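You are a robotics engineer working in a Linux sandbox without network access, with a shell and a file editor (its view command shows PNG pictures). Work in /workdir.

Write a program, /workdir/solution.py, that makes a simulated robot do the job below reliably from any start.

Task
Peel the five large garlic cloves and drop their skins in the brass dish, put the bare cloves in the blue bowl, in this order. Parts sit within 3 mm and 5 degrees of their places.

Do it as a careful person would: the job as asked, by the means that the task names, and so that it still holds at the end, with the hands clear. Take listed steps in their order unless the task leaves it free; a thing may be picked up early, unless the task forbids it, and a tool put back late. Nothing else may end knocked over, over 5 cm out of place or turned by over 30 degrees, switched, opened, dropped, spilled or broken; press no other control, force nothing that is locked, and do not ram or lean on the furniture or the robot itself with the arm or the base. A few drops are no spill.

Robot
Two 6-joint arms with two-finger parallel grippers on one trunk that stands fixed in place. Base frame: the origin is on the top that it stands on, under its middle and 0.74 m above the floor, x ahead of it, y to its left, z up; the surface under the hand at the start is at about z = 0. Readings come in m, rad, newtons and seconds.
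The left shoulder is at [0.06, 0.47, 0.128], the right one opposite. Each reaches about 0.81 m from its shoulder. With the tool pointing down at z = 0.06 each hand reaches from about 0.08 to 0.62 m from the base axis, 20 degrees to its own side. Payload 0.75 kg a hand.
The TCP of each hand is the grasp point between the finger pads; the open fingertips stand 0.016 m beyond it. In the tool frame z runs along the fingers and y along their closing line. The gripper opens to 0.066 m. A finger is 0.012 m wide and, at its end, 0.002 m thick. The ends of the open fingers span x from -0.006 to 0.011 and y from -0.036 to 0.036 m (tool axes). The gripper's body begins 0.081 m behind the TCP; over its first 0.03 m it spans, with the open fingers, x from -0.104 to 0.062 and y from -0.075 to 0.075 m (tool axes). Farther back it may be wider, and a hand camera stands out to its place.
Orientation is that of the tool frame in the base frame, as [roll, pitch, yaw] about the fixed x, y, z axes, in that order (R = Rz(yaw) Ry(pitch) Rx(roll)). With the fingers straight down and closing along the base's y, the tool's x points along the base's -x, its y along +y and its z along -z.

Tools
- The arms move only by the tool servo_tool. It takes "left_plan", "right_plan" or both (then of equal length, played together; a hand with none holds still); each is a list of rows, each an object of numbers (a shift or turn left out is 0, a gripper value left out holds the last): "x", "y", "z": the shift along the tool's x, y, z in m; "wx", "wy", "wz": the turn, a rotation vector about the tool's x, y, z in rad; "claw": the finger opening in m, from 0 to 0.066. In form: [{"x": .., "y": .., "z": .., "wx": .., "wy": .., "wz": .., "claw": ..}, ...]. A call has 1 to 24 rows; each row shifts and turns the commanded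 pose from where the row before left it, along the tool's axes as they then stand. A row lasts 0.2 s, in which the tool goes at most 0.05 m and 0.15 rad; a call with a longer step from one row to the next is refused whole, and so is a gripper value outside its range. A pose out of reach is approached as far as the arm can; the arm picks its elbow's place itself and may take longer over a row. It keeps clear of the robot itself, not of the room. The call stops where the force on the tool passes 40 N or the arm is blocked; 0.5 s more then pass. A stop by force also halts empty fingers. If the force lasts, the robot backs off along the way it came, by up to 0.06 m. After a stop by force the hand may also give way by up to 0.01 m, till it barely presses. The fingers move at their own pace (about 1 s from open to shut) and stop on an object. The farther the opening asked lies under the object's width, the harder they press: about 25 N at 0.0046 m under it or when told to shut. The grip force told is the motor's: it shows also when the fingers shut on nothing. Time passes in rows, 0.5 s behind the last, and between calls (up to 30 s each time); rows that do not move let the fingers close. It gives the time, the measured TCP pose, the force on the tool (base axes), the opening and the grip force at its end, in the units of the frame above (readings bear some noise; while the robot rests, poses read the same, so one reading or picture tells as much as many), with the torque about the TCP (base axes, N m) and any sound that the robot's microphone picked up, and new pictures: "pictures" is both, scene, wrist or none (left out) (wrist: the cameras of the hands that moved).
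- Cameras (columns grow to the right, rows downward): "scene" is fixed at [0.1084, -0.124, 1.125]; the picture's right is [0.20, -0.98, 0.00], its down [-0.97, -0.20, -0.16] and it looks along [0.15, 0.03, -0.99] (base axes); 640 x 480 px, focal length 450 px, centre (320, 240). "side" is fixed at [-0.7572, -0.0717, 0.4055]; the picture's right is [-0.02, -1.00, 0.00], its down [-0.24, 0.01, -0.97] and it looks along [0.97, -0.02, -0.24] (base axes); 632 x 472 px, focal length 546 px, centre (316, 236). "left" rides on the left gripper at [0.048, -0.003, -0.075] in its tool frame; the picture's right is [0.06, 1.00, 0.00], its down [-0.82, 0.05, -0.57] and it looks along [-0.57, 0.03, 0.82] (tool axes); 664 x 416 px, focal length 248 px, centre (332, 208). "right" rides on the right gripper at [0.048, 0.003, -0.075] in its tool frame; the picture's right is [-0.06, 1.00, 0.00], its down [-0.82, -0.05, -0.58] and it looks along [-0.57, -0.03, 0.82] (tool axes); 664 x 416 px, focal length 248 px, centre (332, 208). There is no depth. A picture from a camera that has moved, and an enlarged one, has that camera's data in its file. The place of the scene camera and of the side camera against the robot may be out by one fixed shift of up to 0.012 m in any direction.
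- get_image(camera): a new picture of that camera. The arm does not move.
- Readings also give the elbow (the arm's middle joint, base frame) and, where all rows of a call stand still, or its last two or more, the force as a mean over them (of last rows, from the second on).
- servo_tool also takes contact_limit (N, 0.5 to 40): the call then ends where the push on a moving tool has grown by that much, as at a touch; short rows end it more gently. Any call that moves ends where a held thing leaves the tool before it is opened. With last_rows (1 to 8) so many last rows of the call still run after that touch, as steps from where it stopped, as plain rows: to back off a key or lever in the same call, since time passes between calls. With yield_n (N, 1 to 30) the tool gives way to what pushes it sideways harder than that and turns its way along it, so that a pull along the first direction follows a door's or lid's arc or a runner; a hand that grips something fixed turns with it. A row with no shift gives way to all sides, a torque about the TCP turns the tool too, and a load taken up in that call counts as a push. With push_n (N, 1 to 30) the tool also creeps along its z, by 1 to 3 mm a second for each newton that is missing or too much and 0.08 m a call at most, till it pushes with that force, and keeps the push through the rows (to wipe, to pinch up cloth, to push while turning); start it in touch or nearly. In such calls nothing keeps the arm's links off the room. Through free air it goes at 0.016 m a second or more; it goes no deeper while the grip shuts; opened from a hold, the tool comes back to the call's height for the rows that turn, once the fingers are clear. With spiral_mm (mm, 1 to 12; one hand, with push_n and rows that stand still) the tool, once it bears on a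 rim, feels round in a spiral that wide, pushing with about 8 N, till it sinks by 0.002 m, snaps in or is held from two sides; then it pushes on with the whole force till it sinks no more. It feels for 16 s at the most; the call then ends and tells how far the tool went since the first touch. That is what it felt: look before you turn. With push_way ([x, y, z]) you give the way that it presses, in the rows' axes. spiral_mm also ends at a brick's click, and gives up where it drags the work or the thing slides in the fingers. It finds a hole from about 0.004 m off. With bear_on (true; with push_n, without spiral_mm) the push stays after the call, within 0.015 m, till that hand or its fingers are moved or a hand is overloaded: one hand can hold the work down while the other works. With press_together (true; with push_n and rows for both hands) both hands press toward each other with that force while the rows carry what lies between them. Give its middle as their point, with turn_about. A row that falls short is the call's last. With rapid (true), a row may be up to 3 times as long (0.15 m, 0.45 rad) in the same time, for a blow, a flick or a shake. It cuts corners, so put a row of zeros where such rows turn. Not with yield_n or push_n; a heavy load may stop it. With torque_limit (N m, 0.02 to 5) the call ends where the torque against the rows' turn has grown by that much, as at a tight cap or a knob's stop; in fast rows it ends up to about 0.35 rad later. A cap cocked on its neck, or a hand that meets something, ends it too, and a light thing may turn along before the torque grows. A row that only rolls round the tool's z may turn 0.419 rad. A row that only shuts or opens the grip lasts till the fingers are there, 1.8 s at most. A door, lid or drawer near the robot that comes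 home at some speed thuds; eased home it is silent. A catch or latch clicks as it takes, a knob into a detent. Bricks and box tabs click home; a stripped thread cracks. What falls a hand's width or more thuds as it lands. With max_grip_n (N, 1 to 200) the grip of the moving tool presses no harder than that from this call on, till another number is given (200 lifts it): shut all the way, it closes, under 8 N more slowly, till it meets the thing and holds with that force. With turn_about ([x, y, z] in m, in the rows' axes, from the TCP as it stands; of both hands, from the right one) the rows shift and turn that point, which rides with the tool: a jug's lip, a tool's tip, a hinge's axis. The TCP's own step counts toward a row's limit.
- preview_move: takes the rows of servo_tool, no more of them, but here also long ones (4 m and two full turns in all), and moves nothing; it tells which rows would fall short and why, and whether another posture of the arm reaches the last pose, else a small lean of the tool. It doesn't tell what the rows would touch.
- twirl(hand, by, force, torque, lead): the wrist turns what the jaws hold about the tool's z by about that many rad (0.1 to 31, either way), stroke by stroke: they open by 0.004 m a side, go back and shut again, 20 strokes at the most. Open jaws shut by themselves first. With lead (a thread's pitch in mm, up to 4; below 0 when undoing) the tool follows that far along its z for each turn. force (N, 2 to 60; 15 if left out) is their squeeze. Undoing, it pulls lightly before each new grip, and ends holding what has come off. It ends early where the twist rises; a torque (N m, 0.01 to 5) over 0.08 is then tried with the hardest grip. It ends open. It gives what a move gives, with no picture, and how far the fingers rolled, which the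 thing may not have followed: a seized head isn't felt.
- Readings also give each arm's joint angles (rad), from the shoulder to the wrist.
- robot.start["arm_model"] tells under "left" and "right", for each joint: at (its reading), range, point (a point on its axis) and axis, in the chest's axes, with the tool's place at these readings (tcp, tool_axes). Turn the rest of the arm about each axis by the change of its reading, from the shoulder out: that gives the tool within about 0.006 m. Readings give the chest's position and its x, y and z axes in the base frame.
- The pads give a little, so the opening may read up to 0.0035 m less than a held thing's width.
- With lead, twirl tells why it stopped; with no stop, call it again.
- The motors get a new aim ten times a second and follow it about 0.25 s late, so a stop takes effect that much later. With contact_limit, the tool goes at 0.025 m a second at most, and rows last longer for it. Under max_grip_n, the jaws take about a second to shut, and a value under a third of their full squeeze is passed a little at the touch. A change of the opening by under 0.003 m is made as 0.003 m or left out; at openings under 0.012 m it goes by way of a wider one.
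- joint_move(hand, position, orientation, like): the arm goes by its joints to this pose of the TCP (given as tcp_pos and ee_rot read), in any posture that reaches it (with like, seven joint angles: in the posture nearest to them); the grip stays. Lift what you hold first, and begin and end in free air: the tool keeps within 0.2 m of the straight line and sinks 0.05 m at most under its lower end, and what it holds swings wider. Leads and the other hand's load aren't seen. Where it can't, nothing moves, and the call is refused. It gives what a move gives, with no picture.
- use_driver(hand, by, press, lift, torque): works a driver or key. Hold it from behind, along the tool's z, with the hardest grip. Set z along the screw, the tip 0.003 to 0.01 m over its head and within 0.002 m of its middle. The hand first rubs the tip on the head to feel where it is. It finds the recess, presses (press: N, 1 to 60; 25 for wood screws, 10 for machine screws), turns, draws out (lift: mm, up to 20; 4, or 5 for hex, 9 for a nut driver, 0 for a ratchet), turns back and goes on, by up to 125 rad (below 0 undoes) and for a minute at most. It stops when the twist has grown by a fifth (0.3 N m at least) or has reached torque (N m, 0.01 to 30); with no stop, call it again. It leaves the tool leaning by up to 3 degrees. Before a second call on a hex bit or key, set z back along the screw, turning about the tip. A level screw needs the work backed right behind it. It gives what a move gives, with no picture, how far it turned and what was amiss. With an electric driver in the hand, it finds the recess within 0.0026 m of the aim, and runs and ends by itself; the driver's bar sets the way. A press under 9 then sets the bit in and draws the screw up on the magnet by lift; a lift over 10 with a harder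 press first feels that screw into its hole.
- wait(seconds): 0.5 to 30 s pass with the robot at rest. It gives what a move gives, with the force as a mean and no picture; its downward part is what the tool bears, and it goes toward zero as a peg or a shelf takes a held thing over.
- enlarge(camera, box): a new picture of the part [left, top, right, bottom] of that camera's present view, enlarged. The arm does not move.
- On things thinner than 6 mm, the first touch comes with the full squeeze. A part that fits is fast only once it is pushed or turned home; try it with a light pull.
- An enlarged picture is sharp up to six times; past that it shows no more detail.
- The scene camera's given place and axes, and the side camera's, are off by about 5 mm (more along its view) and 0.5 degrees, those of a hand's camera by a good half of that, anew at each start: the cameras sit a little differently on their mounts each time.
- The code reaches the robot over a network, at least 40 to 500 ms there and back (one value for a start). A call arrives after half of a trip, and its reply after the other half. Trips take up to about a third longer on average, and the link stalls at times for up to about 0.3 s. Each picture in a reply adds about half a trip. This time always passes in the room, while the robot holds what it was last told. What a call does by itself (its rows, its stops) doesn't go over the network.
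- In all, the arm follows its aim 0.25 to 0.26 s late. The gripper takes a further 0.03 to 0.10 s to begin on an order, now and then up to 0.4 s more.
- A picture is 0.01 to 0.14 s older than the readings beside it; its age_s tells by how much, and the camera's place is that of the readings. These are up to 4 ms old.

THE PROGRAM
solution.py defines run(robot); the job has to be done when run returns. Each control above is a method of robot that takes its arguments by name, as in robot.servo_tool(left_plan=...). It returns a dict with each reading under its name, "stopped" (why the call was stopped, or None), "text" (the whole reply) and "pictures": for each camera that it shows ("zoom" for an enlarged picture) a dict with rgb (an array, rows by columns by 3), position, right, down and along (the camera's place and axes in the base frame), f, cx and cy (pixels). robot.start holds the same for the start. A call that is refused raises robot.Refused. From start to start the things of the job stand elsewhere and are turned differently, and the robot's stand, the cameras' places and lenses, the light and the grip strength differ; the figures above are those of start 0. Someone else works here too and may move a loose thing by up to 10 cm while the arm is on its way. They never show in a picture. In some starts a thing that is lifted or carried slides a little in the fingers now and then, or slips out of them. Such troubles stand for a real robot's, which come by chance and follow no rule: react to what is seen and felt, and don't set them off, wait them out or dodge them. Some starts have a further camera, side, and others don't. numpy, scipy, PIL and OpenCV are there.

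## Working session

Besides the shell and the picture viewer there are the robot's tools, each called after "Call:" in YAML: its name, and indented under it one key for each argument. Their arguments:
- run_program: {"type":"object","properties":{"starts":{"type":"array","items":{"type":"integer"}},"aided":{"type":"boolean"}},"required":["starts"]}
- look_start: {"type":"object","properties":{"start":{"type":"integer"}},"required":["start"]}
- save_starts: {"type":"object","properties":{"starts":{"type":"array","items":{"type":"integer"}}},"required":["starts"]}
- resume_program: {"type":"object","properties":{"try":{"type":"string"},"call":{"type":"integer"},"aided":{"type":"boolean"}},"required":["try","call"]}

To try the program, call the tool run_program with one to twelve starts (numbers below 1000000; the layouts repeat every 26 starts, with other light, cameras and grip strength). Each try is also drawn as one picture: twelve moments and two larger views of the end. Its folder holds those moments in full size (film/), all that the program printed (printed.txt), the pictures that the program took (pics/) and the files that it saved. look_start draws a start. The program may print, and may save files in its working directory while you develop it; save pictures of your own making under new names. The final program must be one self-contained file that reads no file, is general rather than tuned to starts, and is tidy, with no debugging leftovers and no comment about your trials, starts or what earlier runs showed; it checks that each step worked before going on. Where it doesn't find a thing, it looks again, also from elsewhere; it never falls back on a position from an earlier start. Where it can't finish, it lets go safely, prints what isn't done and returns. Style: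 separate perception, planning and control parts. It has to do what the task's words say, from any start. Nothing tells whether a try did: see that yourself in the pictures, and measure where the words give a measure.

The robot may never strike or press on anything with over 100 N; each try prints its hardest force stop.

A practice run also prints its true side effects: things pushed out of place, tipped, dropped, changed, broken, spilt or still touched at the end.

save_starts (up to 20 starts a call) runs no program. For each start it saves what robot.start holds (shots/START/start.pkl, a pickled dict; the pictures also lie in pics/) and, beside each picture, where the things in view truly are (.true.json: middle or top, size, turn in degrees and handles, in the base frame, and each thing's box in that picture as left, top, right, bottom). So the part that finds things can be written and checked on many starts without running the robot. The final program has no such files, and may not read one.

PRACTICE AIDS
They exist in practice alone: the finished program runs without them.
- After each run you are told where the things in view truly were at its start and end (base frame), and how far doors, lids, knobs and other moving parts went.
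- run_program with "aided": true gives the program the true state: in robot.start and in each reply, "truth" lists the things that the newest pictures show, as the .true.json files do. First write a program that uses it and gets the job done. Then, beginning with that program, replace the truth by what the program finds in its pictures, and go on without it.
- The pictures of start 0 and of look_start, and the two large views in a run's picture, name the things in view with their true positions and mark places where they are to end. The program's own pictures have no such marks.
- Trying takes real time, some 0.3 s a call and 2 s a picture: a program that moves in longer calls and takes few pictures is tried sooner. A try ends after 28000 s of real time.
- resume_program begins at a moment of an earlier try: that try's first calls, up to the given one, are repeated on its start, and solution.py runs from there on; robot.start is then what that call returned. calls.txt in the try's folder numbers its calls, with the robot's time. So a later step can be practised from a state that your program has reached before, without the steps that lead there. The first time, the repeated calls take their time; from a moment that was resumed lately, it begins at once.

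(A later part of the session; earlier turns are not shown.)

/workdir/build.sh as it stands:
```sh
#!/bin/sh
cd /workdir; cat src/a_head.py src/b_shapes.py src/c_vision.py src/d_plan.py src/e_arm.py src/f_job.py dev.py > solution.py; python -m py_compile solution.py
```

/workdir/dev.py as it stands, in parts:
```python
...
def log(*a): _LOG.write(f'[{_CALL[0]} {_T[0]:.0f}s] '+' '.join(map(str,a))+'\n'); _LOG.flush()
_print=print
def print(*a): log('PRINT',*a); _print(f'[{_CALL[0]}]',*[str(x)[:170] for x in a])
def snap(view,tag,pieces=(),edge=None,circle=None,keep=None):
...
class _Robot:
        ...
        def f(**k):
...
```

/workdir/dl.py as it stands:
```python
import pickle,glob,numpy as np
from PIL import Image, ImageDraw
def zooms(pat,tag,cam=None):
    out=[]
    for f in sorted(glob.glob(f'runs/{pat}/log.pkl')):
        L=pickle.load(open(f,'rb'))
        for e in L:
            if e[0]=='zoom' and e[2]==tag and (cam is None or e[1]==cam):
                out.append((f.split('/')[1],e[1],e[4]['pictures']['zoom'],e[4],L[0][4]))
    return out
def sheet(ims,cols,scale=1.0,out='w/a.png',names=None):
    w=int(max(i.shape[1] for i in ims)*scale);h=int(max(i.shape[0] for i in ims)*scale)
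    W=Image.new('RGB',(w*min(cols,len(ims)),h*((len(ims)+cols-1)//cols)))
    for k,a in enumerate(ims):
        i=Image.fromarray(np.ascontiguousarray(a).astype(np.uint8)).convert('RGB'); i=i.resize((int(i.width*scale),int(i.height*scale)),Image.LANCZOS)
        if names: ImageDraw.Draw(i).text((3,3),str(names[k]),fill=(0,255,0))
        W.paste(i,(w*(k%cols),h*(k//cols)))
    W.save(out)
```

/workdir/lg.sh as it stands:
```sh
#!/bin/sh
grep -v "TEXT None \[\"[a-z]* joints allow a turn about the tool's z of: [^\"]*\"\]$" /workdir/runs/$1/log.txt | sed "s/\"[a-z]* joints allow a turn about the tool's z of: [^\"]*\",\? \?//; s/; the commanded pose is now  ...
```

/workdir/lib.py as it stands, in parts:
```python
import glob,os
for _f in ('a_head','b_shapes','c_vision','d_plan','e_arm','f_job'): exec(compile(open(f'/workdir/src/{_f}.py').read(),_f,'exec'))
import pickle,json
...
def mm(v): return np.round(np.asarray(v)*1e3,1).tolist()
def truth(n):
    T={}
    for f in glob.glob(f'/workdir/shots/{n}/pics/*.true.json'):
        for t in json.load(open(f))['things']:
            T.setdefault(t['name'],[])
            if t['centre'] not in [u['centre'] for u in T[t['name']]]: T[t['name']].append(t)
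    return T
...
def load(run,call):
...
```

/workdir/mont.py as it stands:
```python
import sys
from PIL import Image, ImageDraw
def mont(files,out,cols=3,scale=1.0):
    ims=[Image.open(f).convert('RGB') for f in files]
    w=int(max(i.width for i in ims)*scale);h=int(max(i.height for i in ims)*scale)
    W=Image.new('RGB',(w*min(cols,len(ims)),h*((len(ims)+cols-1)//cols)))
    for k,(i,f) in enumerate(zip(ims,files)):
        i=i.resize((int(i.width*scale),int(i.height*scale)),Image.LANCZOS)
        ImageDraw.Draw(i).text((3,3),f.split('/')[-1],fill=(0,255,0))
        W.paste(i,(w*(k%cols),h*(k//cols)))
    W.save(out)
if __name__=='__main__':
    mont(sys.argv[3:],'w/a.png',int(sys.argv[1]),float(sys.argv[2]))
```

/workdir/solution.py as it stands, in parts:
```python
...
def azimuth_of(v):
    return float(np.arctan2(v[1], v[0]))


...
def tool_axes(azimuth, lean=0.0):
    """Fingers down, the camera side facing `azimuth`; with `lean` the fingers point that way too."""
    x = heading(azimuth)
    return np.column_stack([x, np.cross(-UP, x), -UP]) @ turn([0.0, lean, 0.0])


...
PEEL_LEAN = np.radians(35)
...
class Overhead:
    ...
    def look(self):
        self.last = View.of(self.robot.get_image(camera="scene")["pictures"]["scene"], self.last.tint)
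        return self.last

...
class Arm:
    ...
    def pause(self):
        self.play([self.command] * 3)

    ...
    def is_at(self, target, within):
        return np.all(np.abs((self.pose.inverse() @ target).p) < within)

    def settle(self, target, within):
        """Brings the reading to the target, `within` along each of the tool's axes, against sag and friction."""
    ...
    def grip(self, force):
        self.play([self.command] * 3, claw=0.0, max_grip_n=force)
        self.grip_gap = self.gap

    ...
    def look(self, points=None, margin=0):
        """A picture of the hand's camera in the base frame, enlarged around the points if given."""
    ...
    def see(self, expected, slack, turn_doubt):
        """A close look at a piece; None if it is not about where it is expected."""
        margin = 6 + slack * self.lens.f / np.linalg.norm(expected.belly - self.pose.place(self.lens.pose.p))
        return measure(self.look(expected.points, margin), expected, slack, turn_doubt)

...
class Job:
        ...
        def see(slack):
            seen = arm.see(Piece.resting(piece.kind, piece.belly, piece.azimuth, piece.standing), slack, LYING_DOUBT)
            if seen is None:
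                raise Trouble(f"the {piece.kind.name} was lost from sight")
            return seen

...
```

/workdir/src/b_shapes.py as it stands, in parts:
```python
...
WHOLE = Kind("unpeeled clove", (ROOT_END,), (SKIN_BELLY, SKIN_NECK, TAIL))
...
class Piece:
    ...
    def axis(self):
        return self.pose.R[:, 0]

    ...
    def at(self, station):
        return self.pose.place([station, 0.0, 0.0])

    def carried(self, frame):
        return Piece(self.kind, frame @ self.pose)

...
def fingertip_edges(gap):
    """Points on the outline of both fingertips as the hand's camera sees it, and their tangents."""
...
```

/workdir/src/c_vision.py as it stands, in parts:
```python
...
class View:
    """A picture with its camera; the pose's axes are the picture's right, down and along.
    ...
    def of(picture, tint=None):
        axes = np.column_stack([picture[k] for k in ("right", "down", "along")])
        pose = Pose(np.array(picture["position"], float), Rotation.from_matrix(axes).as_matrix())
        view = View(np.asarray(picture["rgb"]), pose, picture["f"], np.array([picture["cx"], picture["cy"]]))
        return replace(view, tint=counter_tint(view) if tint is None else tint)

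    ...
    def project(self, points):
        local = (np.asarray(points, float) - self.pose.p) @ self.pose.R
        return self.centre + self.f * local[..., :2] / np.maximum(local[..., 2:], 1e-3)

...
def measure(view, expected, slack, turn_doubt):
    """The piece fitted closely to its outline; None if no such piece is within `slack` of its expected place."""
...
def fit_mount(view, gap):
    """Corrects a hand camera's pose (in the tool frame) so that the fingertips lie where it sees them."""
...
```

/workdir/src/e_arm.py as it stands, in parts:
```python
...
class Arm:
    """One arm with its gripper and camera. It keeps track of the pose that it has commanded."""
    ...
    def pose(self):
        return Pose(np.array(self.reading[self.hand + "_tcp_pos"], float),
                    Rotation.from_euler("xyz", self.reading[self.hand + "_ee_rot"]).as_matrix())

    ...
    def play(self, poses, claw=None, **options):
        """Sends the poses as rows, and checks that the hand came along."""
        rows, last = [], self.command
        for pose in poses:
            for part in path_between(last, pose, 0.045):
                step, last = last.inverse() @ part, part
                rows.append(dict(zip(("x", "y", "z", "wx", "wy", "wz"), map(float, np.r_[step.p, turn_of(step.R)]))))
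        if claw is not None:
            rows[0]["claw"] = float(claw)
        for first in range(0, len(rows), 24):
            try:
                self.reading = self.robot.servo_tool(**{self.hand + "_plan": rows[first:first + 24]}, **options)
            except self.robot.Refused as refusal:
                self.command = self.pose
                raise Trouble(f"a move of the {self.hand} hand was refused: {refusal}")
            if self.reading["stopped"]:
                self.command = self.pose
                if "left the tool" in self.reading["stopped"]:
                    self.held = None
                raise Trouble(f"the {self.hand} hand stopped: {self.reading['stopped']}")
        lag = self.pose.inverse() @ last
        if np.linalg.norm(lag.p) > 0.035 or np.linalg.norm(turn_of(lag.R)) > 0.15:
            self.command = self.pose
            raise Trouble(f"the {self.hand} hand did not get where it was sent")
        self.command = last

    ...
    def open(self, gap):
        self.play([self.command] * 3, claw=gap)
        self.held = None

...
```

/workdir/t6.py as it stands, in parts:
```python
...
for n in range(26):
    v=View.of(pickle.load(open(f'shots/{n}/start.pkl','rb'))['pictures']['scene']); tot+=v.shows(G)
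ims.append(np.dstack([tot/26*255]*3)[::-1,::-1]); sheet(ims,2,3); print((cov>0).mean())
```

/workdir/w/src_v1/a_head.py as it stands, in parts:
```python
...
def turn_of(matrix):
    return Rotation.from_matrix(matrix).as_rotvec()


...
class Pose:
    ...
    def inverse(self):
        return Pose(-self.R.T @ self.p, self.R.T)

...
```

View /workdir/w/a.png

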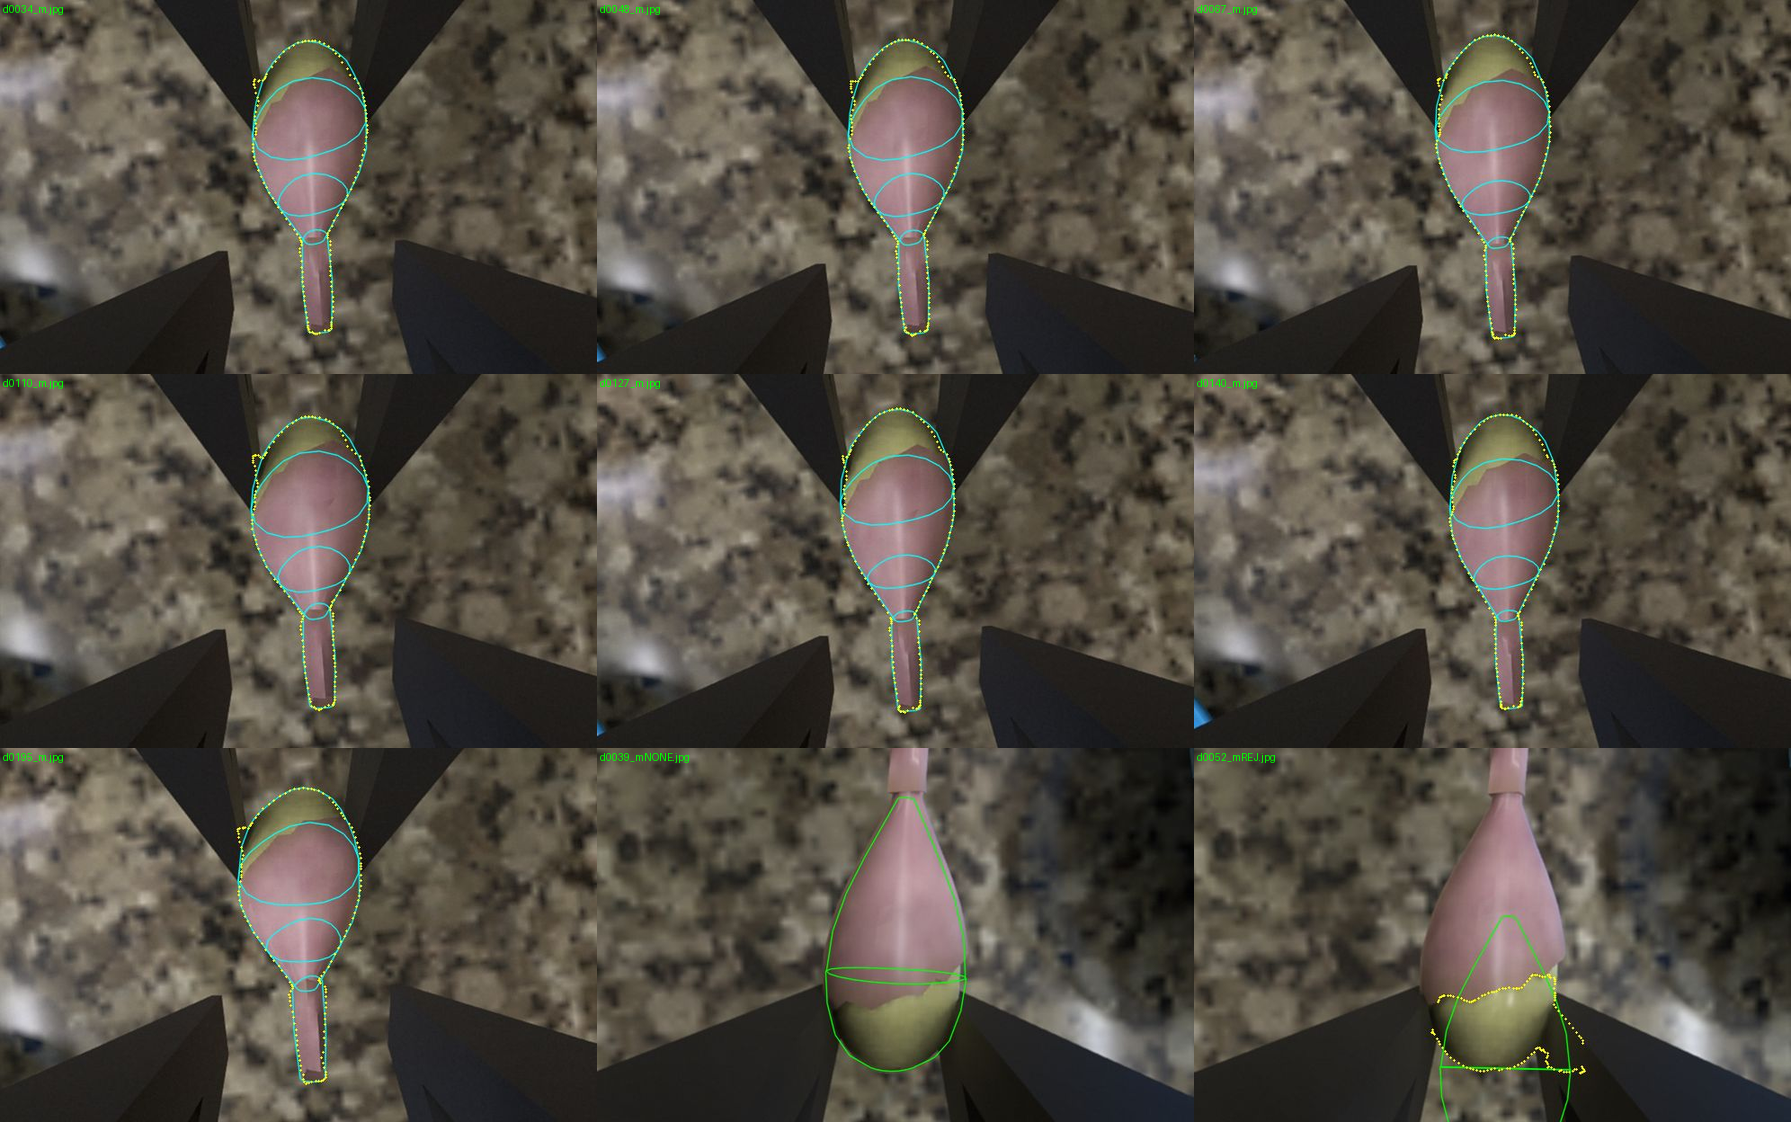

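```bash
cd /workdir && cat > t7.py <<'EOF'
from lib import *
for n in (2,6,7,19,0,1,3,4):
    T=truth(n); print(n,[ (k[6:12],[t['size'] for t in v][:5]) for k,v in T.items() if 'clove' in k])
EOF
python t7.py | cut -c1-420; ls runs/012_start7/pics | head -12; cat runs/012_start7/pics/$(ls runs/012_start7/pics | grep json | sed -n 5p); head -12 runs/012_start7/calls.txt | cut -c1-200
```

```text
2 [('clove ', [[0.022, 0.019, 0.038], [0.022, 0.019, 0.038], [0.022, 0.019, 0.038], [0.022, 0.019, 0.038], [0.022, 0.019, 0.038]]), ('garlic', [[0.02, 0.018, 0.036], [0.02, 0.018, 0.036], [0.02, 0.018, 0.036], [0.02, 0.018, 0.036], [0.02, 0.018, 0.036]])]
6 [('clove ', [[0.022, 0.019, 0.038], [0.022, 0.019, 0.038], [0.022, 0.019, 0.038], [0.022, 0.019, 0.038], [0.022, 0.019, 0.038]]), ('garlic', [[0.02, 0.018, 0.036], [0.02, 0.018, 0.036], [0.02, 0.018, 0.036], [0.02, 0.018, 0.036], [0.02, 0.018, 0.036]])]
7 [('clove ', [[0.022, 0.019, 0.038], [0.022, 0.019, 0.038], [0.022, 0.019, 0.038], [0.022, 0.019, 0.038], [0.022, 0.019, 0.038]]), ('garlic', [[0.02, 0.018, 0.036], [0.02, 0.018, 0.036], [0.02, 0.018, 0.036], [0.02, 0.018, 0.036], [0.02, 0.018, 0.036]])]
19 [('clove ', [[0.022, 0.019, 0.038], [0.022, 0.019, 0.038], [0.022, 0.019, 0.038], [0.022, 0.019, 0.038], [0.022, 0.019, 0.038]]), ('garlic', [[0.02, 0.018, 0.036], [0.02, 0.018, 0.036], [0.02, 0.018, 0.036], [0.02, 0.018, 0.036], [0.02, 0.018, 0.036]])]
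0 [('clove ', [[0.022, 0.019, 0.038], [0.022, 0.019, 0.038], [0.022, 0.019, 0.038], [0.022, 0.019, 0.038], [0.022, 0.019, 0.038]]), ('garlic', [[0.02, 0.018, 0.036], [0.02, 0.018, 0.036], [0.02, 0.018, 0.036], [0.02, 0.018, 0.036], [0.02, 0.018, 0.036]])]
1 [('clove ', [[0.022, 0.019, 0.038], [0.022, 0.019, 0.038], [0.022, 0.019, 0.038], [0.022, 0.019, 0.038], [0.022, 0.019, 0.038]]), ('garlic', [[0.02, 0.018, 0.036], [0.02, 0.018, 0.036], [0.02, 0.018, 0.036], [0.02, 0.018, 0.036], [0.02, 0.018, 0.036]])]
3 [('clove ', [[0.022, 0.019, 0.038], [0.022, 0.019, 0.038], [0.022, 0.019, 0.038], [0.022, 0.019, 0.038], [0.022, 0.019, 0.038]]), ('garlic', [[0.02, 0.018, 0.036], [0.02, 0.018, 0.036], [0.02, 0.018, 0.036], [0.02, 0.018, 0.036], [0.02, 0.018, 0.036]])]
4 [('clove ', [[0.022, 0.019, 0.038], [0.022, 0.019, 0.038], [0.022, 0.019, 0.038], [0.022, 0.019, 0.038], [0.022, 0.019, 0.038]]), ('garlic', [[0.02, 0.018, 0.036], [0.02, 0.018, 0.036], [0.02, 0.018, 0.036], [0.02, 0.018, 0.036], [0.02, 0.018, 0.036]])]
000_left.json
000_left.png
000_right.json
000_right.png
000_scene.json
000_scene.png
000_side.json
000_side.png
001_zoom.json
001_zoom.png
002_zoom.json
002_zoom.png
{"position": [0.2971, 0.3707, 0.359], "right": [-0.059, 0.9982, 0.0055], "down": [0.8243, 0.0456, 0.5643], "along": [0.563, 0.0378, -0.8255], "f": 567.2, "cx": 333.1, "cy": 276.6, "age_s": 0.021}1 0.2 s enlarge
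2 0.8 s enlarge
3 2.2 s servo_tool
4 4.0 s servo_tool
5 4.3 s get_image
6 5.0 s enlarge
7 5.7 s enlarge
8 6.2 s enlarge
9 11.7 s servo_tool
10 12.0 s enlarge
11 12.6 s enlarge
12 15.2 s servo_tool
```

```bash
cd /workdir && for s in 2 6 19; do echo == $s; ./lg.sh 012_start$s 150 | awk '/>> peel/{c=0;p=1} /grip r/{if(p)print; p=0} p&&/measure/{print}' | head -18; done
```

```text
== 2
[26 26s] measure u ok mis 0.1 cov 0.98 moved [-0.5, 0.1, 0.3] [-3.8, 0.4, 0.5]
[29 30s] measure u ok mis 0.2 cov 0.98 moved [1.2, 3.8, 14.4] [-3.0, 2.5, -5.8]
[31 32s] measure u ok mis 0.1 cov 0.97 moved [-0.1, -2.6, -0.9] [1.9, -0.8, -0.1]
[33 33s] measure u ok mis 0.1 cov 0.97 moved [0.7, -1.7, -1.3] [0.1, -0.8, -0.2]
[35 35s] measure u ok mis 0.1 cov 0.98 moved [0.3, -0.1, 0.5] [0.7, -0.1, 0.0]
[36 36s]   grip r 0.0025 28.1 at [399.2, -22.2, 146.8] q [0.79, 0.42, 1.38, 0.48, 0.9, 2.25]
[79 89s] measure u ok mis 0.1 cov 0.96 moved [-0.4, -0.9, 0.9] [0.1, 2.3, 1.2]
[82 93s] measure u ok mis 0.1 cov 0.97 moved [2.8, 2.3, 16.2] [7.0, 1.8, -6.4]
[85 95s] measure u ok mis 0.1 cov 0.97 moved [-1.3, -2.3, -1.3] [-1.5, -1.6, 0.1]
[88 98s] measure u ok mis 0.1 cov 0.97 moved [1.1, -1.0, -1.6] [-0.8, 0.4, -0.3]
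[89 99s]   grip r 0.0023 28.2 at [401.9, -20.5, 147.7] q [0.78, 0.45, 1.32, 0.52, 0.98, 2.13]
[155 174s] measure u ok mis 0.1 cov 0.97 moved [2.0, -0.8, 1.1] [-0.7, 3.3, -1.6]
[159 182s] measure u ok mis 0.2 cov 0.97 moved [0.7, 4.1, 14.7] [-2.7, -0.1, -5.9]
[161 184s] measure u ok mis 0.1 cov 0.97 moved [-0.5, -2.9, -1.3] [-0.8, -1.9, 0.0]
[163 186s] measure u ok mis 0.1 cov 0.97 moved [1.2, -1.5, -1.2] [1.3, -0.2, -0.2]
[164 187s]   grip r 0.0022 27.9 at [396.4, -16.7, 152.5] q [0.81, 0.41, 1.38, 0.45, 0.89, 2.32]
[211 251s] measure u ok mis 0.1 cov 0.97 moved [0.5, 0.0, 0.8] [-4.0, 1.9, -1.0]
[214 255s] measure u ok mis 0.2 cov 0.97 moved [0.2, 3.9, 14.0] [-1.9, 0.5, -5.7]
== 6
[24 38s] measure u ok mis 0.1 cov 0.97 moved [0.2, -0.4, 0.6] [-2.6, 2.3, -0.2]
[27 44s] measure u ok mis 0.2 cov 0.97 moved [-2.0, -8.1, -2.5] [6.2, -2.8, 0.6]
[30 48s] measure u ok mis 0.1 cov 0.98 moved [-1.6, 0.9, 1.1] [5.1, -1.7, 0.9]
[35 53s] measure u ok mis 0.1 cov 0.98 moved [-0.5, 0.7, 0.6] [2.3, -0.9, 0.3]
[36 56s]   grip r 0.0024 24.1 at [395.1, -28.5, 134.7] q [0.77, 0.44, 1.4, 0.54, 0.94, 2.09]
[96 145s] measure u ok mis 0.2 cov 0.97 moved [-0.4, -0.1, 0.2] [-3.3, 3.0, 0.7]
[99 150s] measure u ok mis 0.2 cov 0.97 moved [-1.7, -7.4, -4.1] [3.7, -4.1, 0.2]
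[102 154s] measure u ok mis 0.1 cov 0.98 moved [-1.6, 0.1, 2.4] [7.7, -2.3, 0.9]
[104 156s] measure u ok mis 0.1 cov 0.98 moved [-0.3, 0.8, 2.3] [2.8, -0.7, 0.3]
[105 158s]   grip r 0.0026 23.7 at [396.1, -27.9, 133.3] q [0.77, 0.44, 1.39, 0.55, 0.95, 2.06]
[180 280s] measure u ok mis 0.2 cov 0.97 moved [0.0, -0.2, 0.9] [-1.7, 4.4, 0.4]
[183 286s] measure u ok mis 0.2 cov 0.97 moved [-2.2, -8.1, -4.1] [5.3, -4.8, 0.7]
[186 290s] measure u ok mis 0.1 cov 0.97 moved [-1.5, 0.7, 1.9] [6.1, -2.0, 0.9]
[188 292s] measure u ok mis 0.1 cov 0.98 moved [-0.4, 0.2, 0.1] [2.3, -0.8, 0.3]
[189 294s]   grip r 0.0024 24.1 at [397.0, -26.9, 133.4] q [0.77, 0.45, 1.38, 0.55, 0.96, 2.06]
[236 369s] measure u ok mis 0.2 cov 0.97 moved [0.5, -0.1, 0.9] [-4.1, 2.1, -0.3]
[239 374s] measure u ok mis 0.2 cov 0.97 moved [-2.4, -7.7, -4.2] [2.9, -3.9, 0.8]
[242 378s] measure u ok mis 0.2 cov 0.98 moved [-1.5, 1.6, -0.3] [1.4, -0.2, 0.1]
== 19
[28 42s] measure u ok mis 0.2 cov 0.97 moved [1.2, -0.1, 0.9] [-5.0, 0.4, -1.4]
[31 48s] measure u ok mis 0.2 cov 0.95 moved [6.4, 3.9, 35.8] [-0.2, 0.7, 2.2]
[33 50s] measure u ok mis 0.1 cov 0.96 moved [0.6, -1.7, 0.1] [0.4, -2.2, 0.6]
[36 53s] measure u ok mis 0.1 cov 0.96 moved [1.4, -1.6, -2.1] [1.4, -0.6, -0.3]
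[37 55s]   grip r 0.0 25.7 at [403.7, -16.6, 175.0] q [0.77, 0.46, 1.22, 0.5, 1.07, 2.17]
[125 174s] measure u ok mis 0.2 cov 0.97 moved [-0.4, -0.1, 0.3] [-1.4, 2.2, 0.4]
[128 179s] measure u ok mis 0.2 cov 0.96 moved [6.6, 4.3, 39.0] [7.4, 1.1, 1.5]
[130 181s] measure u ok mis 0.1 cov 0.96 moved [0.8, -1.9, -1.5] [-2.1, -2.1, 0.6]
[137 189s] measure u ok mis 0.1 cov 0.95 moved [2.2, -2.4, -1.9] [-1.3, -0.4, -0.5]
[139 191s] measure u ok mis 0.1 cov 0.96 moved [-0.3, 0.6, 0.4] [-1.5, 0.4, 0.1]
[140 193s]   grip r 0.0 25.2 at [409.3, -22.6, 175.6] q [0.76, 0.46, 1.22, 0.51, 1.08, 2.13]
[232 336s] measure u ok mis 0.2 cov 0.97 moved [-1.2, 0.2, -0.3] [-4.2, 0.2, 0.8]
[235 341s] measure u ok mis 0.2 cov 0.96 moved [5.6, 5.0, 37.1] [-0.5, 2.3, 2.0]
[237 343s] measure u ok mis 0.1 cov 0.97 moved [0.8, -2.0, -0.8] [-0.8, -1.8, 0.3]
[242 349s] measure u ok mis 0.1 cov 0.96 moved [1.8, -2.0, -2.0] [0.8, -0.8, -0.5]
[249 357s] measure u ok mis 0.1 cov 0.96 moved [0.9, -0.4, 0.7] [1.1, 0.0, -0.1]
[250 359s]   grip r 0.0021 32.9 at [405.6, -19.4, 179.6] q [0.76, 0.46, 1.2, 0.51, 1.11, 2.13]
[304 449s] measure u ok mis 0.2 cov 0.97 moved [-0.2, -0.5, 0.3] [-2.7, 2.9, -0.2]
```

```bash
cd /workdir && cat > t7.py <<'EOF'
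from lib import *
def pic(f):
    j=json.load(open(f[:-4]+'.json')); j['rgb']=np.array(Image.open(f).convert('RGB')); return j
ims=[]
for n,call in ((2,35),(6,35),(7,34),(19,36)):
    s=pickle.load(open(f'shots/{n}/start.pkl','rb'))
    class R: start=s
    for h,k in(('left',1),('right',2)):
        a=Arm(R,h); v=View.of(pic(f'runs/012_start{n}/pics/00{k}_zoom.png'),a.lens.tint)
        m,ok=fit_mount(replace(v,pose=a.lens.pose),a.gap)
        print(n,h,a.gap,ok,'mount shift',mm(m.p-a.lens.pose.p),np.degrees(turn_of(a.lens.pose.R.T@m.R)).round(2),'f',a.lens.f)
    v,keep=load(f'012_start{n}',call)
    gap=float([l for l in open(f'runs/012_start{n}/trace.txt') if l.startswith(f'{call-1} ') and 'gap' in l][0].split('gap ')[1].split()[0])
    m2,ok=fit_mount(replace(v,pose=m),gap); print('   at gap',gap,ok,mm(m2.p-m.p))
    im=np.ascontiguousarray(v.rgb.copy())
    for q in replace(v,pose=m).project(fingertip_edges(gap)[0]): cv2.circle(im,(int(q[0]),int(q[1])),1,(0,255,0),-1)
    ims.append(im)
    e=Piece(WHOLE,Pose(keep[1],keep[2]))
    for td in (0.1,1.0):
        r=measure(v,e,0.004,(0.15,td,0.12)); t=(v.pose@m.inverse()).inverse()
        print('   doubt',td,'tail41 in tool',mm(r.carried(t).at(0.041)),'axis',r.carried(t).axis,'elev',np.degrees(np.arcsin(r.axis[2])).round(1))
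sheet(ims,2,1.2)
EOF
python t7.py
```

```text
2 left 0.066 True mount shift [-0.6, 2.2, 2.8] [-0.   -0.    0.28] f 248.2
2 right 0.066 True mount shift [4.7, -0.1, -1.8] [-0.   -0.    0.14] f 248.2
   at gap 0.0248 True [0.2, -0.0, -0.4]
   doubt 0.1 tail41 in tool [5.9, 1.2, 14.1] axis [-0.523 -0.003 -0.852] elev 23.5
   doubt 1.0 tail41 in tool [5.9, 1.2, 14.1] axis [-0.523 -0.003 -0.852] elev 23.5
6 left 0.0659 True mount shift [-1.4, -1.0, -1.3] [ 0.   -0.   -0.02] f 248.2
6 right 0.0659 True mount shift [2.5, 5.0, -0.5] [-0.    0.   -0.06] f 248.2
   at gap 0.0254 True [-0.0, 0.0, 0.2]
   doubt 0.1 tail41 in tool [7.2, 0.6, 13.6] axis [-0.489 -0.004 -0.873] elev 26.0
   doubt 1.0 tail41 in tool [7.3, 0.6, 13.6] axis [-0.488 -0.004 -0.873] elev 26.1
7 left 0.066 True mount shift [1.6, -0.5, 1.0] [0.   0.   0.16] f 248.2
7 right 0.066 True mount shift [-0.8, -5.3, 2.1] [ 0.    0.   -0.07] f 248.2
   at gap 0.0254 True [0.1, 0.0, -0.1]
   doubt 0.1 tail41 in tool [5.0, 0.7, 16.7] axis [-0.566 -0.002 -0.824] elev 20.5
   doubt 1.0 tail41 in tool [5.0, 0.7, 16.6] axis [-0.566 -0.002 -0.825] elev 20.5
19 left 0.066 True mount shift [-2.5, 2.2, 5.9] [-0.   -0.   -0.15] f 248.2
19 right 0.066 True mount shift [0.7, -2.2, -2.2] [ 0.    0.   -0.02] f 248.2
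   at gap 0.0246 True [0.1, -0.0, 0.0]
   doubt 0.1 tail41 in tool [2.7, 1.1, 15.6] axis [-0.48  -0.008 -0.877] elev 26.2
   doubt 1.0 tail41 in tool [2.7, 1.1, 15.5] axis [-0.48  -0.008 -0.877] elev 26.2
```

View /workdir/w/a.png

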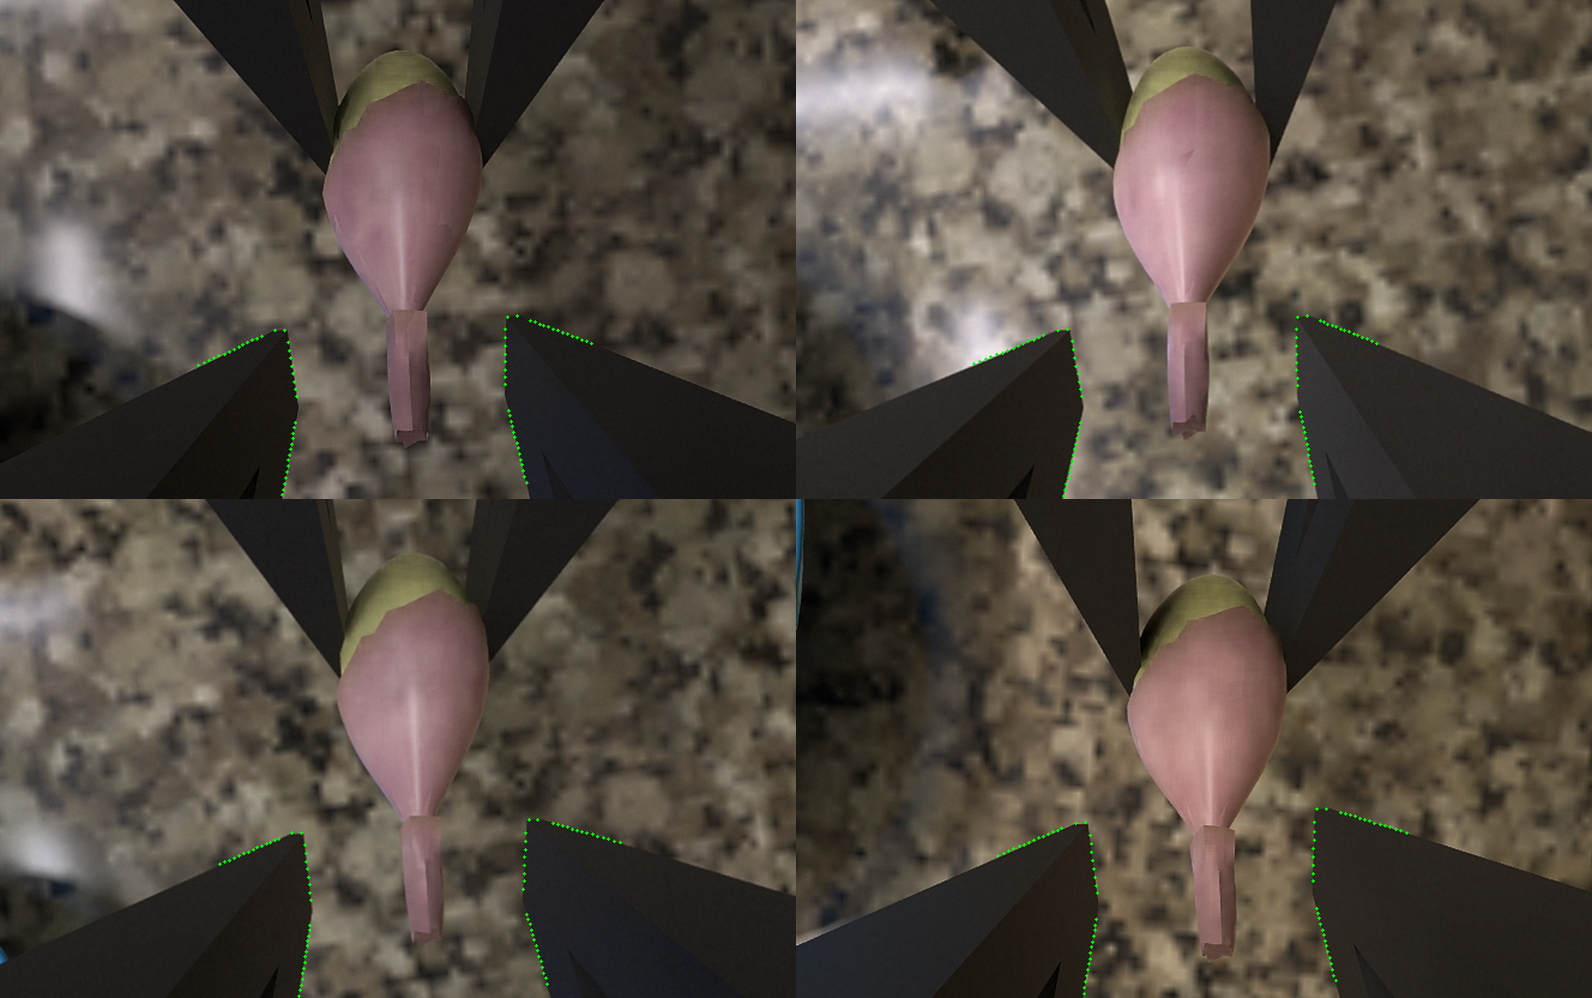

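```bash
cd /workdir && cat > t8.py <<'EOF'
from lib import *
import re,sys
def pic(f):
    j=json.load(open(f[:-4]+'.json')); j['rgb']=np.array(Image.open(f).convert('RGB')); return j
rows=[]
for run in sys.argv[1:]:
    n=int(run.split('start')[1]); 
    s=pickle.load(open(f'shots/{n}/start.pkl','rb'))
    class R: start=s
    a=Arm(R,'right'); v=View.of(pic(f'runs/{run}/pics/002_zoom.png'),a.lens.tint); m,ok=fit_mount(replace(v,pose=a.lens.pose),a.gap)
    L=open(f'runs/{run}/log.txt').read().split('\n')
    for i,l in enumerate(L):
        g=re.match(r'\[(\d+) .*grip r ([\d.]+) ([\d.]+) at \[.*, (1\d\d)',l)
        if not g: continue
        call=int(g[1]); v,keep=load(run,call-1); r=measure(v,Piece(WHOLE,Pose(keep[1],keep[2])),0.004,keep[4]).carried(m@v.pose.inverse())
        after=' '.join(x for x in L[i+1:i+14] if int((x[1:].split() or [0])[0])<=call+4)
        out=('pop ' if 'pop' in after else '')+('LEFT' if 'left the tool' in after else '')
        rows.append((mm(r.at(0.041))[::2],mm(r.at(0.041))[1],mm(r.at(0.052))[::2],g[2],out,run,call))
for r in sorted(rows,key=lambda r:r[0][1]-0.6*r[0][0]): print(*r)
EOF
python t8.py 012_start2 012_start6 012_start7 012_start19
```

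```text
[8.3, 12.9] 0.4 [3.5, 3.0] 0.0026 pop  012_start6 105
[7.4, 13.0] 0.8 [-0.4, 5.1] 0.0  012_start19 355
[7.1, 13.4] -0.1 [0.7, 4.4] 0.0027 pop  012_start19 506
[6.5, 13.1] 0.6 [1.6, 3.2] 0.0027 pop  012_start6 302
[7.2, 13.6] 0.6 [1.9, 4.0] 0.0024 pop  012_start6 36
[7.4, 14.2] -0.1 [2.2, 4.5] 0.0024 pop  012_start6 189
[5.8, 13.6] 0.8 [-0.3, 4.5] 0.0023 pop  012_start19 162
[7.1, 14.5] 0.9 [1.4, 5.1] 0.0025 pop  012_start7 495
[6.9, 14.4] 0.4 [0.1, 5.7] 0.0019 pop LEFT 012_start7 330
[5.9, 13.8] 0.8 [0.1, 4.4] 0.0028 pop  012_start7 636
[5.9, 14.1] 1.2 [0.2, 4.7] 0.0025 pop  012_start2 36
[6.1, 14.3] 1.0 [-0.0, 5.1] 0.0022 pop  012_start19 438
[6.3, 14.6] 1.4 [-0.3, 5.7] 0.0022 LEFT 012_start7 571
[6.7, 14.9] 0.1 [1.0, 5.5] 0.0021 pop  012_start19 78
[4.9, 14.0] 1.3 [-0.7, 4.5] 0.0019 LEFT 012_start19 334
[7.0, 15.4] 1.0 [-0.5, 7.3] 0.0  012_start7 68
[6.5, 15.1] -1.0 [0.4, 6.0] 0.0  012_start7 557
[7.1, 15.5] 0.3 [0.9, 6.4] 0.0023 pop  012_start2 225
[6.5, 15.2] -0.5 [1.1, 5.7] 0.0022 pop  012_start7 250
[5.1, 14.4] 0.1 [-0.3, 4.8] 0.0029 pop  012_start6 246
[5.9, 14.9] -0.1 [0.3, 5.5] 0.0  012_start19 59
[5.5, 14.9] 0.3 [-0.3, 5.6] 0.0026 pop  012_start7 196
[5.7, 15.4] 0.9 [0.3, 5.9] 0.0019 LEFT 012_start7 410
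[6.3, 15.8] 0.0 [-1.2, 7.7] 0.0  012_start7 128
[4.8, 15.1] 1.5 [-1.3, 6.0] 0.0023 pop LEFT 012_start2 89
[5.8, 15.7] 0.4 [-0.4, 6.6] 0.0  012_start19 140
[7.1, 16.5] 0.9 [0.7, 7.5] 0.0017 LEFT 012_start7 49
[4.8, 15.3] 0.5 [-0.9, 5.8] 0.0021 pop  012_start19 250
[4.8, 15.4] 0.1 [-2.5, 7.1] 0.0  012_start7 427
[3.3, 14.5] 0.8 [-2.3, 5.0] 0.0  012_start19 317
[6.1, 16.2] 1.5 [0.3, 6.9] 0.0  012_start7 312
[4.7, 16.0] 0.7 [-1.4, 6.8] 0.0022 pop  012_start2 164
[4.8, 16.2] 0.7 [-3.2, 8.7] 0.0  012_start7 442
[4.9, 16.5] 0.7 [-0.8, 7.1] 0.0  012_start7 299
[5.0, 16.7] 0.7 [-1.3, 7.6] 0.0  012_start7 35
[5.5, 17.0] 1.2 [-0.3, 7.6] 0.0019 LEFT 012_start7 111
[2.7, 15.6] 1.1 [-2.6, 5.9] 0.0  012_start19 37
[3.2, 16.4] 1.6 [-2.7, 7.1] 0.002 pop  012_start2 283
[3.5, 17.0] 1.3 [-4.5, 9.5] 0.0  012_start7 585
[4.0, 18.4] 0.9 [-3.4, 10.3] 0.0  012_start7 141
```

```bash
cd /workdir && cat exp.py | head -60; sed -n 30,42p runs/012_start7/calls.txt; grep -E "^(3[0-9]) " runs/012_start7/trace.txt | cut -c1-260
```

```text
def lying(az): 
    x=heading(az); return np.column_stack([x,np.cross(UP,x),UP])@turn([0,LYING_DROOP,0])
def see(arm,exp,tag,kind='whole',td=(0.12,0.1,0.3),dd=0.012,margin=25):
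    shape=SHAPES[kind]; pts=exp.place(np.vstack(shape))
    v=arm.look(pts,margin); LOG.append((tag,v.rgb,v.pose.p,v.pose.R,v.f,v.centre,arm.tint,exp.p,exp.R,arm.pose.p,arm.pose.R)); _pk.dump(LOG,open('log.pkl','wb')); c=Colours(v,arm.tint)
    m=ndimage.binary_fill_holes(morph(c.skin|c.flesh,cv2.MORPH_CLOSE,5)); m=morph(m,cv2.MORPH_OPEN,3)
    lab,n=ndimage.label(m); u=v.project(exp.place([0.02,0,0])); best=None
    for i in range(1,n+1):
        k=lab==i
        if k.sum()<800: continue
        cen=np.array(ndimage.center_of_mass(k)[::-1]); d=np.linalg.norm(cen-u)
        if best is None or d<best[0]: best=(d,k,cen)
    if best is None: snap(v,tag); print(tag,'none'); return None
    _,k,cen=best; mid=exp.place([0.018,0,0])
    guess=exp.shifted(v.pose.p+v.rays(cen)*v.depth(mid)-mid)
    e,db=outline_points(v,k,c.dark)
    pose,mis=fit_shape(v,e,db,shape,guess,exp,np.array(td),dd)
    snap(v,tag,shape,pose,e); rel=arm.pose.inverse()@pose
    print(tag,'misfit',mm(mis),'moved',mm(pose.place([.02,0,0])-exp.place([.02,0,0])),deg(turn_of(exp.R.T@pose.R)),'in tool: s8',mm(rel.place([.008,0,0])),'tail',mm(rel.place([.044,0,0])),'axis',rel.R[:,0].round(2))
    return pose
def side(robot,p,tag,k=0.06):
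    for cam in ('side',):
        if cam in robot.start['pictures']:
            v=View.of(robot.start['pictures'][cam]); r=robot.enlarge(camera=cam,box=box_around(v,p+k*np.array([[1,1,1],[-1,-1,-1],[1,-1,0],[-1,1,0]]),0)); snap(View.of(r['pictures']['zoom']),tag+cam)
            print('  truth',[(t['name'][6:12],mm(t['centre']),t['tilt']) for t in r.get('truth',[]) if 'clove' in t['name'] and apart(t['centre'],p)<0.1 and t['centre'][2]>0.02])
GRIP=12; EDGE=0.0115
def run(robot):
    L=Arm(robot,'left'); R=Arm(robot,'right')
    for a in (L,R):
        p=a.lens.pose.p; print(a.calibrate(),mm(a.lens.pose.p-p),a.tint)
    t=[t for t in robot.start['truth'] if t['name']=='large garlic clove'][2]
    az=np.radians(t['yaw']-90); c=Pose(np.array(t['centre'])+[0,0,0.0035]-0.0175*heading(az),lying(az))
    def grasp(c,h):
        az=azimuth_of(c.R[:,0]); Rt=tool_axes(az)
        return Pose(c.place([EDGE,0,0])-Rt@[0.0102,0,0.009]+[0,0,h],Rt)
    L.move(grasp(c,0.07),claw=0.034); show(L)
    c=see(L,c,'hover',margin=35)
    L.settle(grasp(c,0.025),0.002); c=see(L,replace(c,R=lying(azimuth_of(c.R[:,0]))),'pre')
    L.settle(grasp(c,0.004),0.001); 
    for k in range(3):
        c=see(L,replace(c,R=lying(azimuth_of(c.R[:,0]))),'at',margin=10); e=grasp(c,0).p-L.pose.p; print(mm(e))
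        if np.linalg.norm(e)<0.0008: break
        print(L.settle(grasp(c,0),0.0005)); show(L)
    side(robot,L.pose.p,'open',0.04)
    L.grip(0.0,max_grip_n=GRIP); show(L,'closed'); L.play([],rest=3); show(L,'closed')
    c=see(L,c,'held',margin=10); rel=L.pose.inverse()@c
    L.move(L.command.shifted([0,0,0.12]),step=0.02); show(L)
    c=see(L,L.pose@rel,'lifted',margin=10); rel=L.pose.inverse()@c
    L.move(Pose(np.array([0.43,0.12,0.14]),tool_axes(-np.pi/2))); show(L)
    L.move(Pose(np.array([0.43,0.02,0.07]),tool_axes(-np.pi/2,np.radians(35)))); show(L)
    c=see(L,L.pose@rel,'station',margin=10); rel=L.pose.inverse()@c
    def pinch(c,back):
        Rt=tool_axes(azimuth_of(-c.R[:,0]),np.radians(35))
        return Pose(c.place([0.040,0,0])-Rt@[0.0055,0,TIP_Z+back],Rt)
    g=pinch(c,0.05)
    R.move(Pose(g.p+[0,-0.08,0.08],g.R),claw=0.025); show(R)
    R.move(g); show(R); side(robot,c.p,'near',0.12)
    c=see(R,c,'r_far',td=(.12,.1,.12),margin=45)
    R.settle(pinch(c,0.018),0.0015); c=see(R,c,'r_pre',td=(.12,.1,.12))
    for k in range(3):
30 43.3 s enlarge
31 45.5 s servo_tool
32 45.8 s enlarge
33 47.6 s servo_tool
34 47.8 s enlarge
35 49.8 s servo_tool
36 52.5 s servo_tool
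37 54.3 s servo_tool
38 55.7 s servo_tool
39 56.0 s enlarge
40 57.9 s servo_tool
41 58.1 s enlarge
42 59.7 s servo_tool
30 truth [('clove', [52, 185, 10], -101.0, 98), ('clove', [111, 132, 10], -16.0, 98), ('clove', [172, 170, 10], 36.0, 98), ('clove', [394, -2, 113], 8.0, 73), ('clove', [83, 255, 10], -168.0, 98), ('garli', [67, 183, 12], -101.0, 99), ('garli', [114, 147, 12],
31 45.5 right rows 6 [389.2, -33.5, 163.0] F [0.5, 1.2, 3.4] gap 0.0254 0.0 q [0.8, 0.34, 0.0, 1.45, 0.44, 0.87, 2.31]
32 truth [('clove', [52, 185, 10], -101.0, 98), ('clove', [111, 132, 10], -16.0, 98), ('clove', [172, 170, 10], 36.0, 98), ('clove', [394, -2, 113], 8.0, 73), ('clove', [83, 255, 10], -168.0, 98), ('garli', [67, 183, 12], -101.0, 99), ('garli', [114, 147, 12],
33 47.6 right rows 4 [389.9, -27.2, 137.1] F [0.7, 1.2, 2.9] gap 0.0254 0.0 q [0.81, 0.38, 0.0, 1.48, 0.46, 0.82, 2.31]
34 truth [('clove', [52, 185, 10], -101.0, 98), ('clove', [111, 132, 10], -16.0, 98), ('clove', [172, 170, 10], 36.0, 98), ('clove', [394, -2, 113], 8.0, 73), ('clove', [83, 255, 10], -168.0, 98), ('garli', [67, 183, 12], -101.0, 99), ('garli', [114, 147, 12],
35 49.8 right rows 3 [389.9, -27.5, 135.1] F [2.9, 2.9, 3.6] gap 0.0 24.1 q [0.81, 0.38, 0.0, 1.48, 0.46, 0.81, 2.31]
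36 52.5 right rows 10 [386.3, -42.2, 130.8] F [7.2, 8.9, -0.7] gap 0.0 23.6 q [0.8, 0.35, 0.0, 1.54, 0.47, 0.81, 2.28]
37 54.3 right rows 5 [382.0, -72.4, 142.9] F [7.0, 6.9, -1.4] gap 0.0 23.3 q [0.75, 0.26, 0.0, 1.63, 0.5, 0.83, 2.22]
38 55.7 left rows 3 [399.3, 31.6, 118.0] F [-6.9, 6.1, -1.1] gap 0.0164 9.4 q [0.77, 0.45, 0.0, 1.42, 0.54, 0.91, 2.07]
39 truth [('clove', [52, 185, 10], -101.0, 98), ('clove', [111, 132, 10], -16.0, 98), ('clove', [172, 170, 10], 36.0, 98), ('clove', [394, -2, 113], 8.0, 73), ('clove', [83, 255, 10], -168.0, 98), ('garli', [67, 183, 12], -101.0, 99), ('garli', [114, 147, 12],
```

```bash
cd /workdir && cat > mkexp.py <<'EOF'
# usage: mkexp.py RUN body.py  -> solution.py that rebuilds the Job in a resumed try
import sys,base64,zlib
from lib import *
def pic(f):
    j=json.load(open(f[:-4]+'.json')); j['rgb']=np.array(Image.open(f).convert('RGB')); return j
run=sys.argv[1]; n=int(run.split('start')[1]); s=pickle.load(open(f'shots/{n}/start.pkl','rb'))
class R: start=s
cal={}
for h,k in(('left',1),('right',2)):
    a=Arm(R,h); v=View.of(pic(f'runs/{run}/pics/00{k}_zoom.png'),a.lens.tint); m,ok=fit_mount(replace(v,pose=a.lens.pose),a.gap); cal[h]=(m.p,m.R)
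blob=base64.b64encode(zlib.compress(pickle.dumps((s,cal)))).decode()
src=''.join(open(f'src/{f}.py').read() for f in('a_head','b_shapes','c_vision','d_plan','e_arm','f_job'))+open('dev.py').read()
src+=f'''
import base64,zlib
_S,_CAL=_pk.loads(zlib.decompress(base64.b64decode("{blob}")))
def run(robot):
    r=_Robot(robot); r.start=_S; job=Job(r); now=robot.wait(seconds=0.5)
    for a in(job.left,job.right):
        a.reading=now; a.command=a.pose; a.lens=replace(a.lens,pose=Pose(*_CAL[a.hand]))
    body(job,r)
'''+open(sys.argv[2]).read()
open('solution.py','w').write(src)
EOF
cat > w/body1.py <<'EOF'
def body(job,robot):
    L,R=job.left,job.right
    clove=Piece(WHOLE,R.pose@Pose(np.array([0.005,0.0007,0.0167])-0.041*np.array([-0.566,0,-0.824]),np.column_stack([[-0.566,0,-0.824],[0,-1,0],[-0.824,0,0.566]])))
    for tx,tz in ((5.5,15.5),(6.5,13.5),(7.5,11.5),(8.5,9.5),(9.5,7.5),(10.5,5.5),(5,9.5),(4,12)):
        for k in range(3):
            clove=R.see(clove,0.005,(.15,.1,.12)); Rt=tool_axes(azimuth_of(-clove.axis),PEEL_LEAN); t=Pose(clove.at(0.041)-Rt@[tx*1e-3,0,tz*1e-3],Rt)
            if R.is_at(t,0.001) or k==2: break
            R.settle(t,0.0007)
        c=clove.carried(R.pose.inverse()); R.grip(200); g=(R.gap,R.reading['right_grip_force']); R.pause()
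        snap(R.look(clove.points,15),'shut')
        _print(_CALL[0],mm(c.at(0.041)),mm(c.at(0.052)),g,R.gap)
        R.open(0.025)
EOF
python mkexp.py 012_start7 w/body1.py; python mont.py 2 1 runs/012_start6/d0040*.jpg runs/012_start6/d0042*.jpg
```

```text
(no output)
```

Call:
resume_program:
  try: "012_start7"
  call: 34
  aided: true

```text
start 7: the program ran to its end; ended at 161 s after 104 calls; force stops 0; side effects: large clove is still touched; picture: runs/013_start7/film.png
truly, at the start (base frame, m): large clove skin middle [0.052, 0.185, 0.01], turned -101.0 degrees; large clove skin middle [0.111, 0.132, 0.01], turned -16.0 degrees; large clove skin middle [0.172, 0.17, 0.01], turned 36.0 degrees; large clove skin middle [0.159, 0.247, 0.01], turned 124.0 degrees; large clove skin middle [0.083, 0.255, 0.01], turned -168.0 degrees; large garlic clove middle [0.067, 0.183, 0.012], turned -101.0 degrees; large garlic clove middle [0.114, 0.147, 0.012], turned -16.0 degrees; large garlic clove middle [0.162, 0.182, 0.012], turned 36.0 degrees; large garlic clove middle [0.147, 0.238, 0.012], turned 123.0 degrees; large garlic clove middle [0.087, 0.24, 0.012], turned -169.0 degrees; brass dish middle [0.12, -0.24, 0.021], turned -90.0 degrees; steel plate middle [0.115, 0.198, 0.007], turned -83.0 degrees
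truly, at the end (base frame, m): large clove skin middle [0.052, 0.185, 0.01], turned -101.0 degrees; large clove skin middle [0.111, 0.132, 0.01], turned -16.0 degrees; large clove skin middle [0.172, 0.17, 0.01], turned 36.0 degrees; large clove skin middle [0.392, -0.002, 0.114], turned 5.0 degrees; large clove skin middle [0.083, 0.255, 0.01], turned -168.0 degrees; large garlic clove middle [0.067, 0.183, 0.012], turned -101.0 degrees; large garlic clove middle [0.114, 0.147, 0.012], turned -16.0 degrees; large garlic clove middle [0.162, 0.182, 0.012], turned 36.0 degrees; large garlic clove middle [0.393, 0.013, 0.109], turned 5.0 degrees; large garlic clove middle [0.087, 0.24, 0.012], turned -169.0 degrees; peeling bowl middle [0.24, -0.05, 0.04], turned -90.0 degrees; steel plate middle [0.115, 0.198, 0.007], turned -83.0 degrees; brass dish middle [0.12, -0.24, 0.021], turned -90.0 degrees
16 [6.3, -0.2, 14.8] [-0.1, -0.2, 5.9] (0.0018, 33.1) 0.0018
26 [6.1, 0.3, 13.7] [-0.3, 0.3, 4.8] (0.0022, 33.2) 0.0022
34 [7.7, 0.6, 11.3] [1.4, 0.6, 2.3] (0.0025, 32.9) 0.0026
45 [8.1, 0.4, 9.4] [1.6, 0.4, 0.5] (0.003, 33.2) 0.003
62 [8.4, 0.4, 7.4] [2.0, 0.4, -1.5] (0.0032, 32.7) 0.0032
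72 [10.2, -0.1, 5.7] [3.8, -0.0, -3.2] (0.003, 33.2) 0.003
89 [4.6, -0.3, 10.0] [-1.9, -0.3, 1.1] (0.0026, 33.3) 0.0026
102 [4.1, 0.2, 11.1] [-2.3, 0.2, 2.2] (0.0024, 33.1) 0.0024
```

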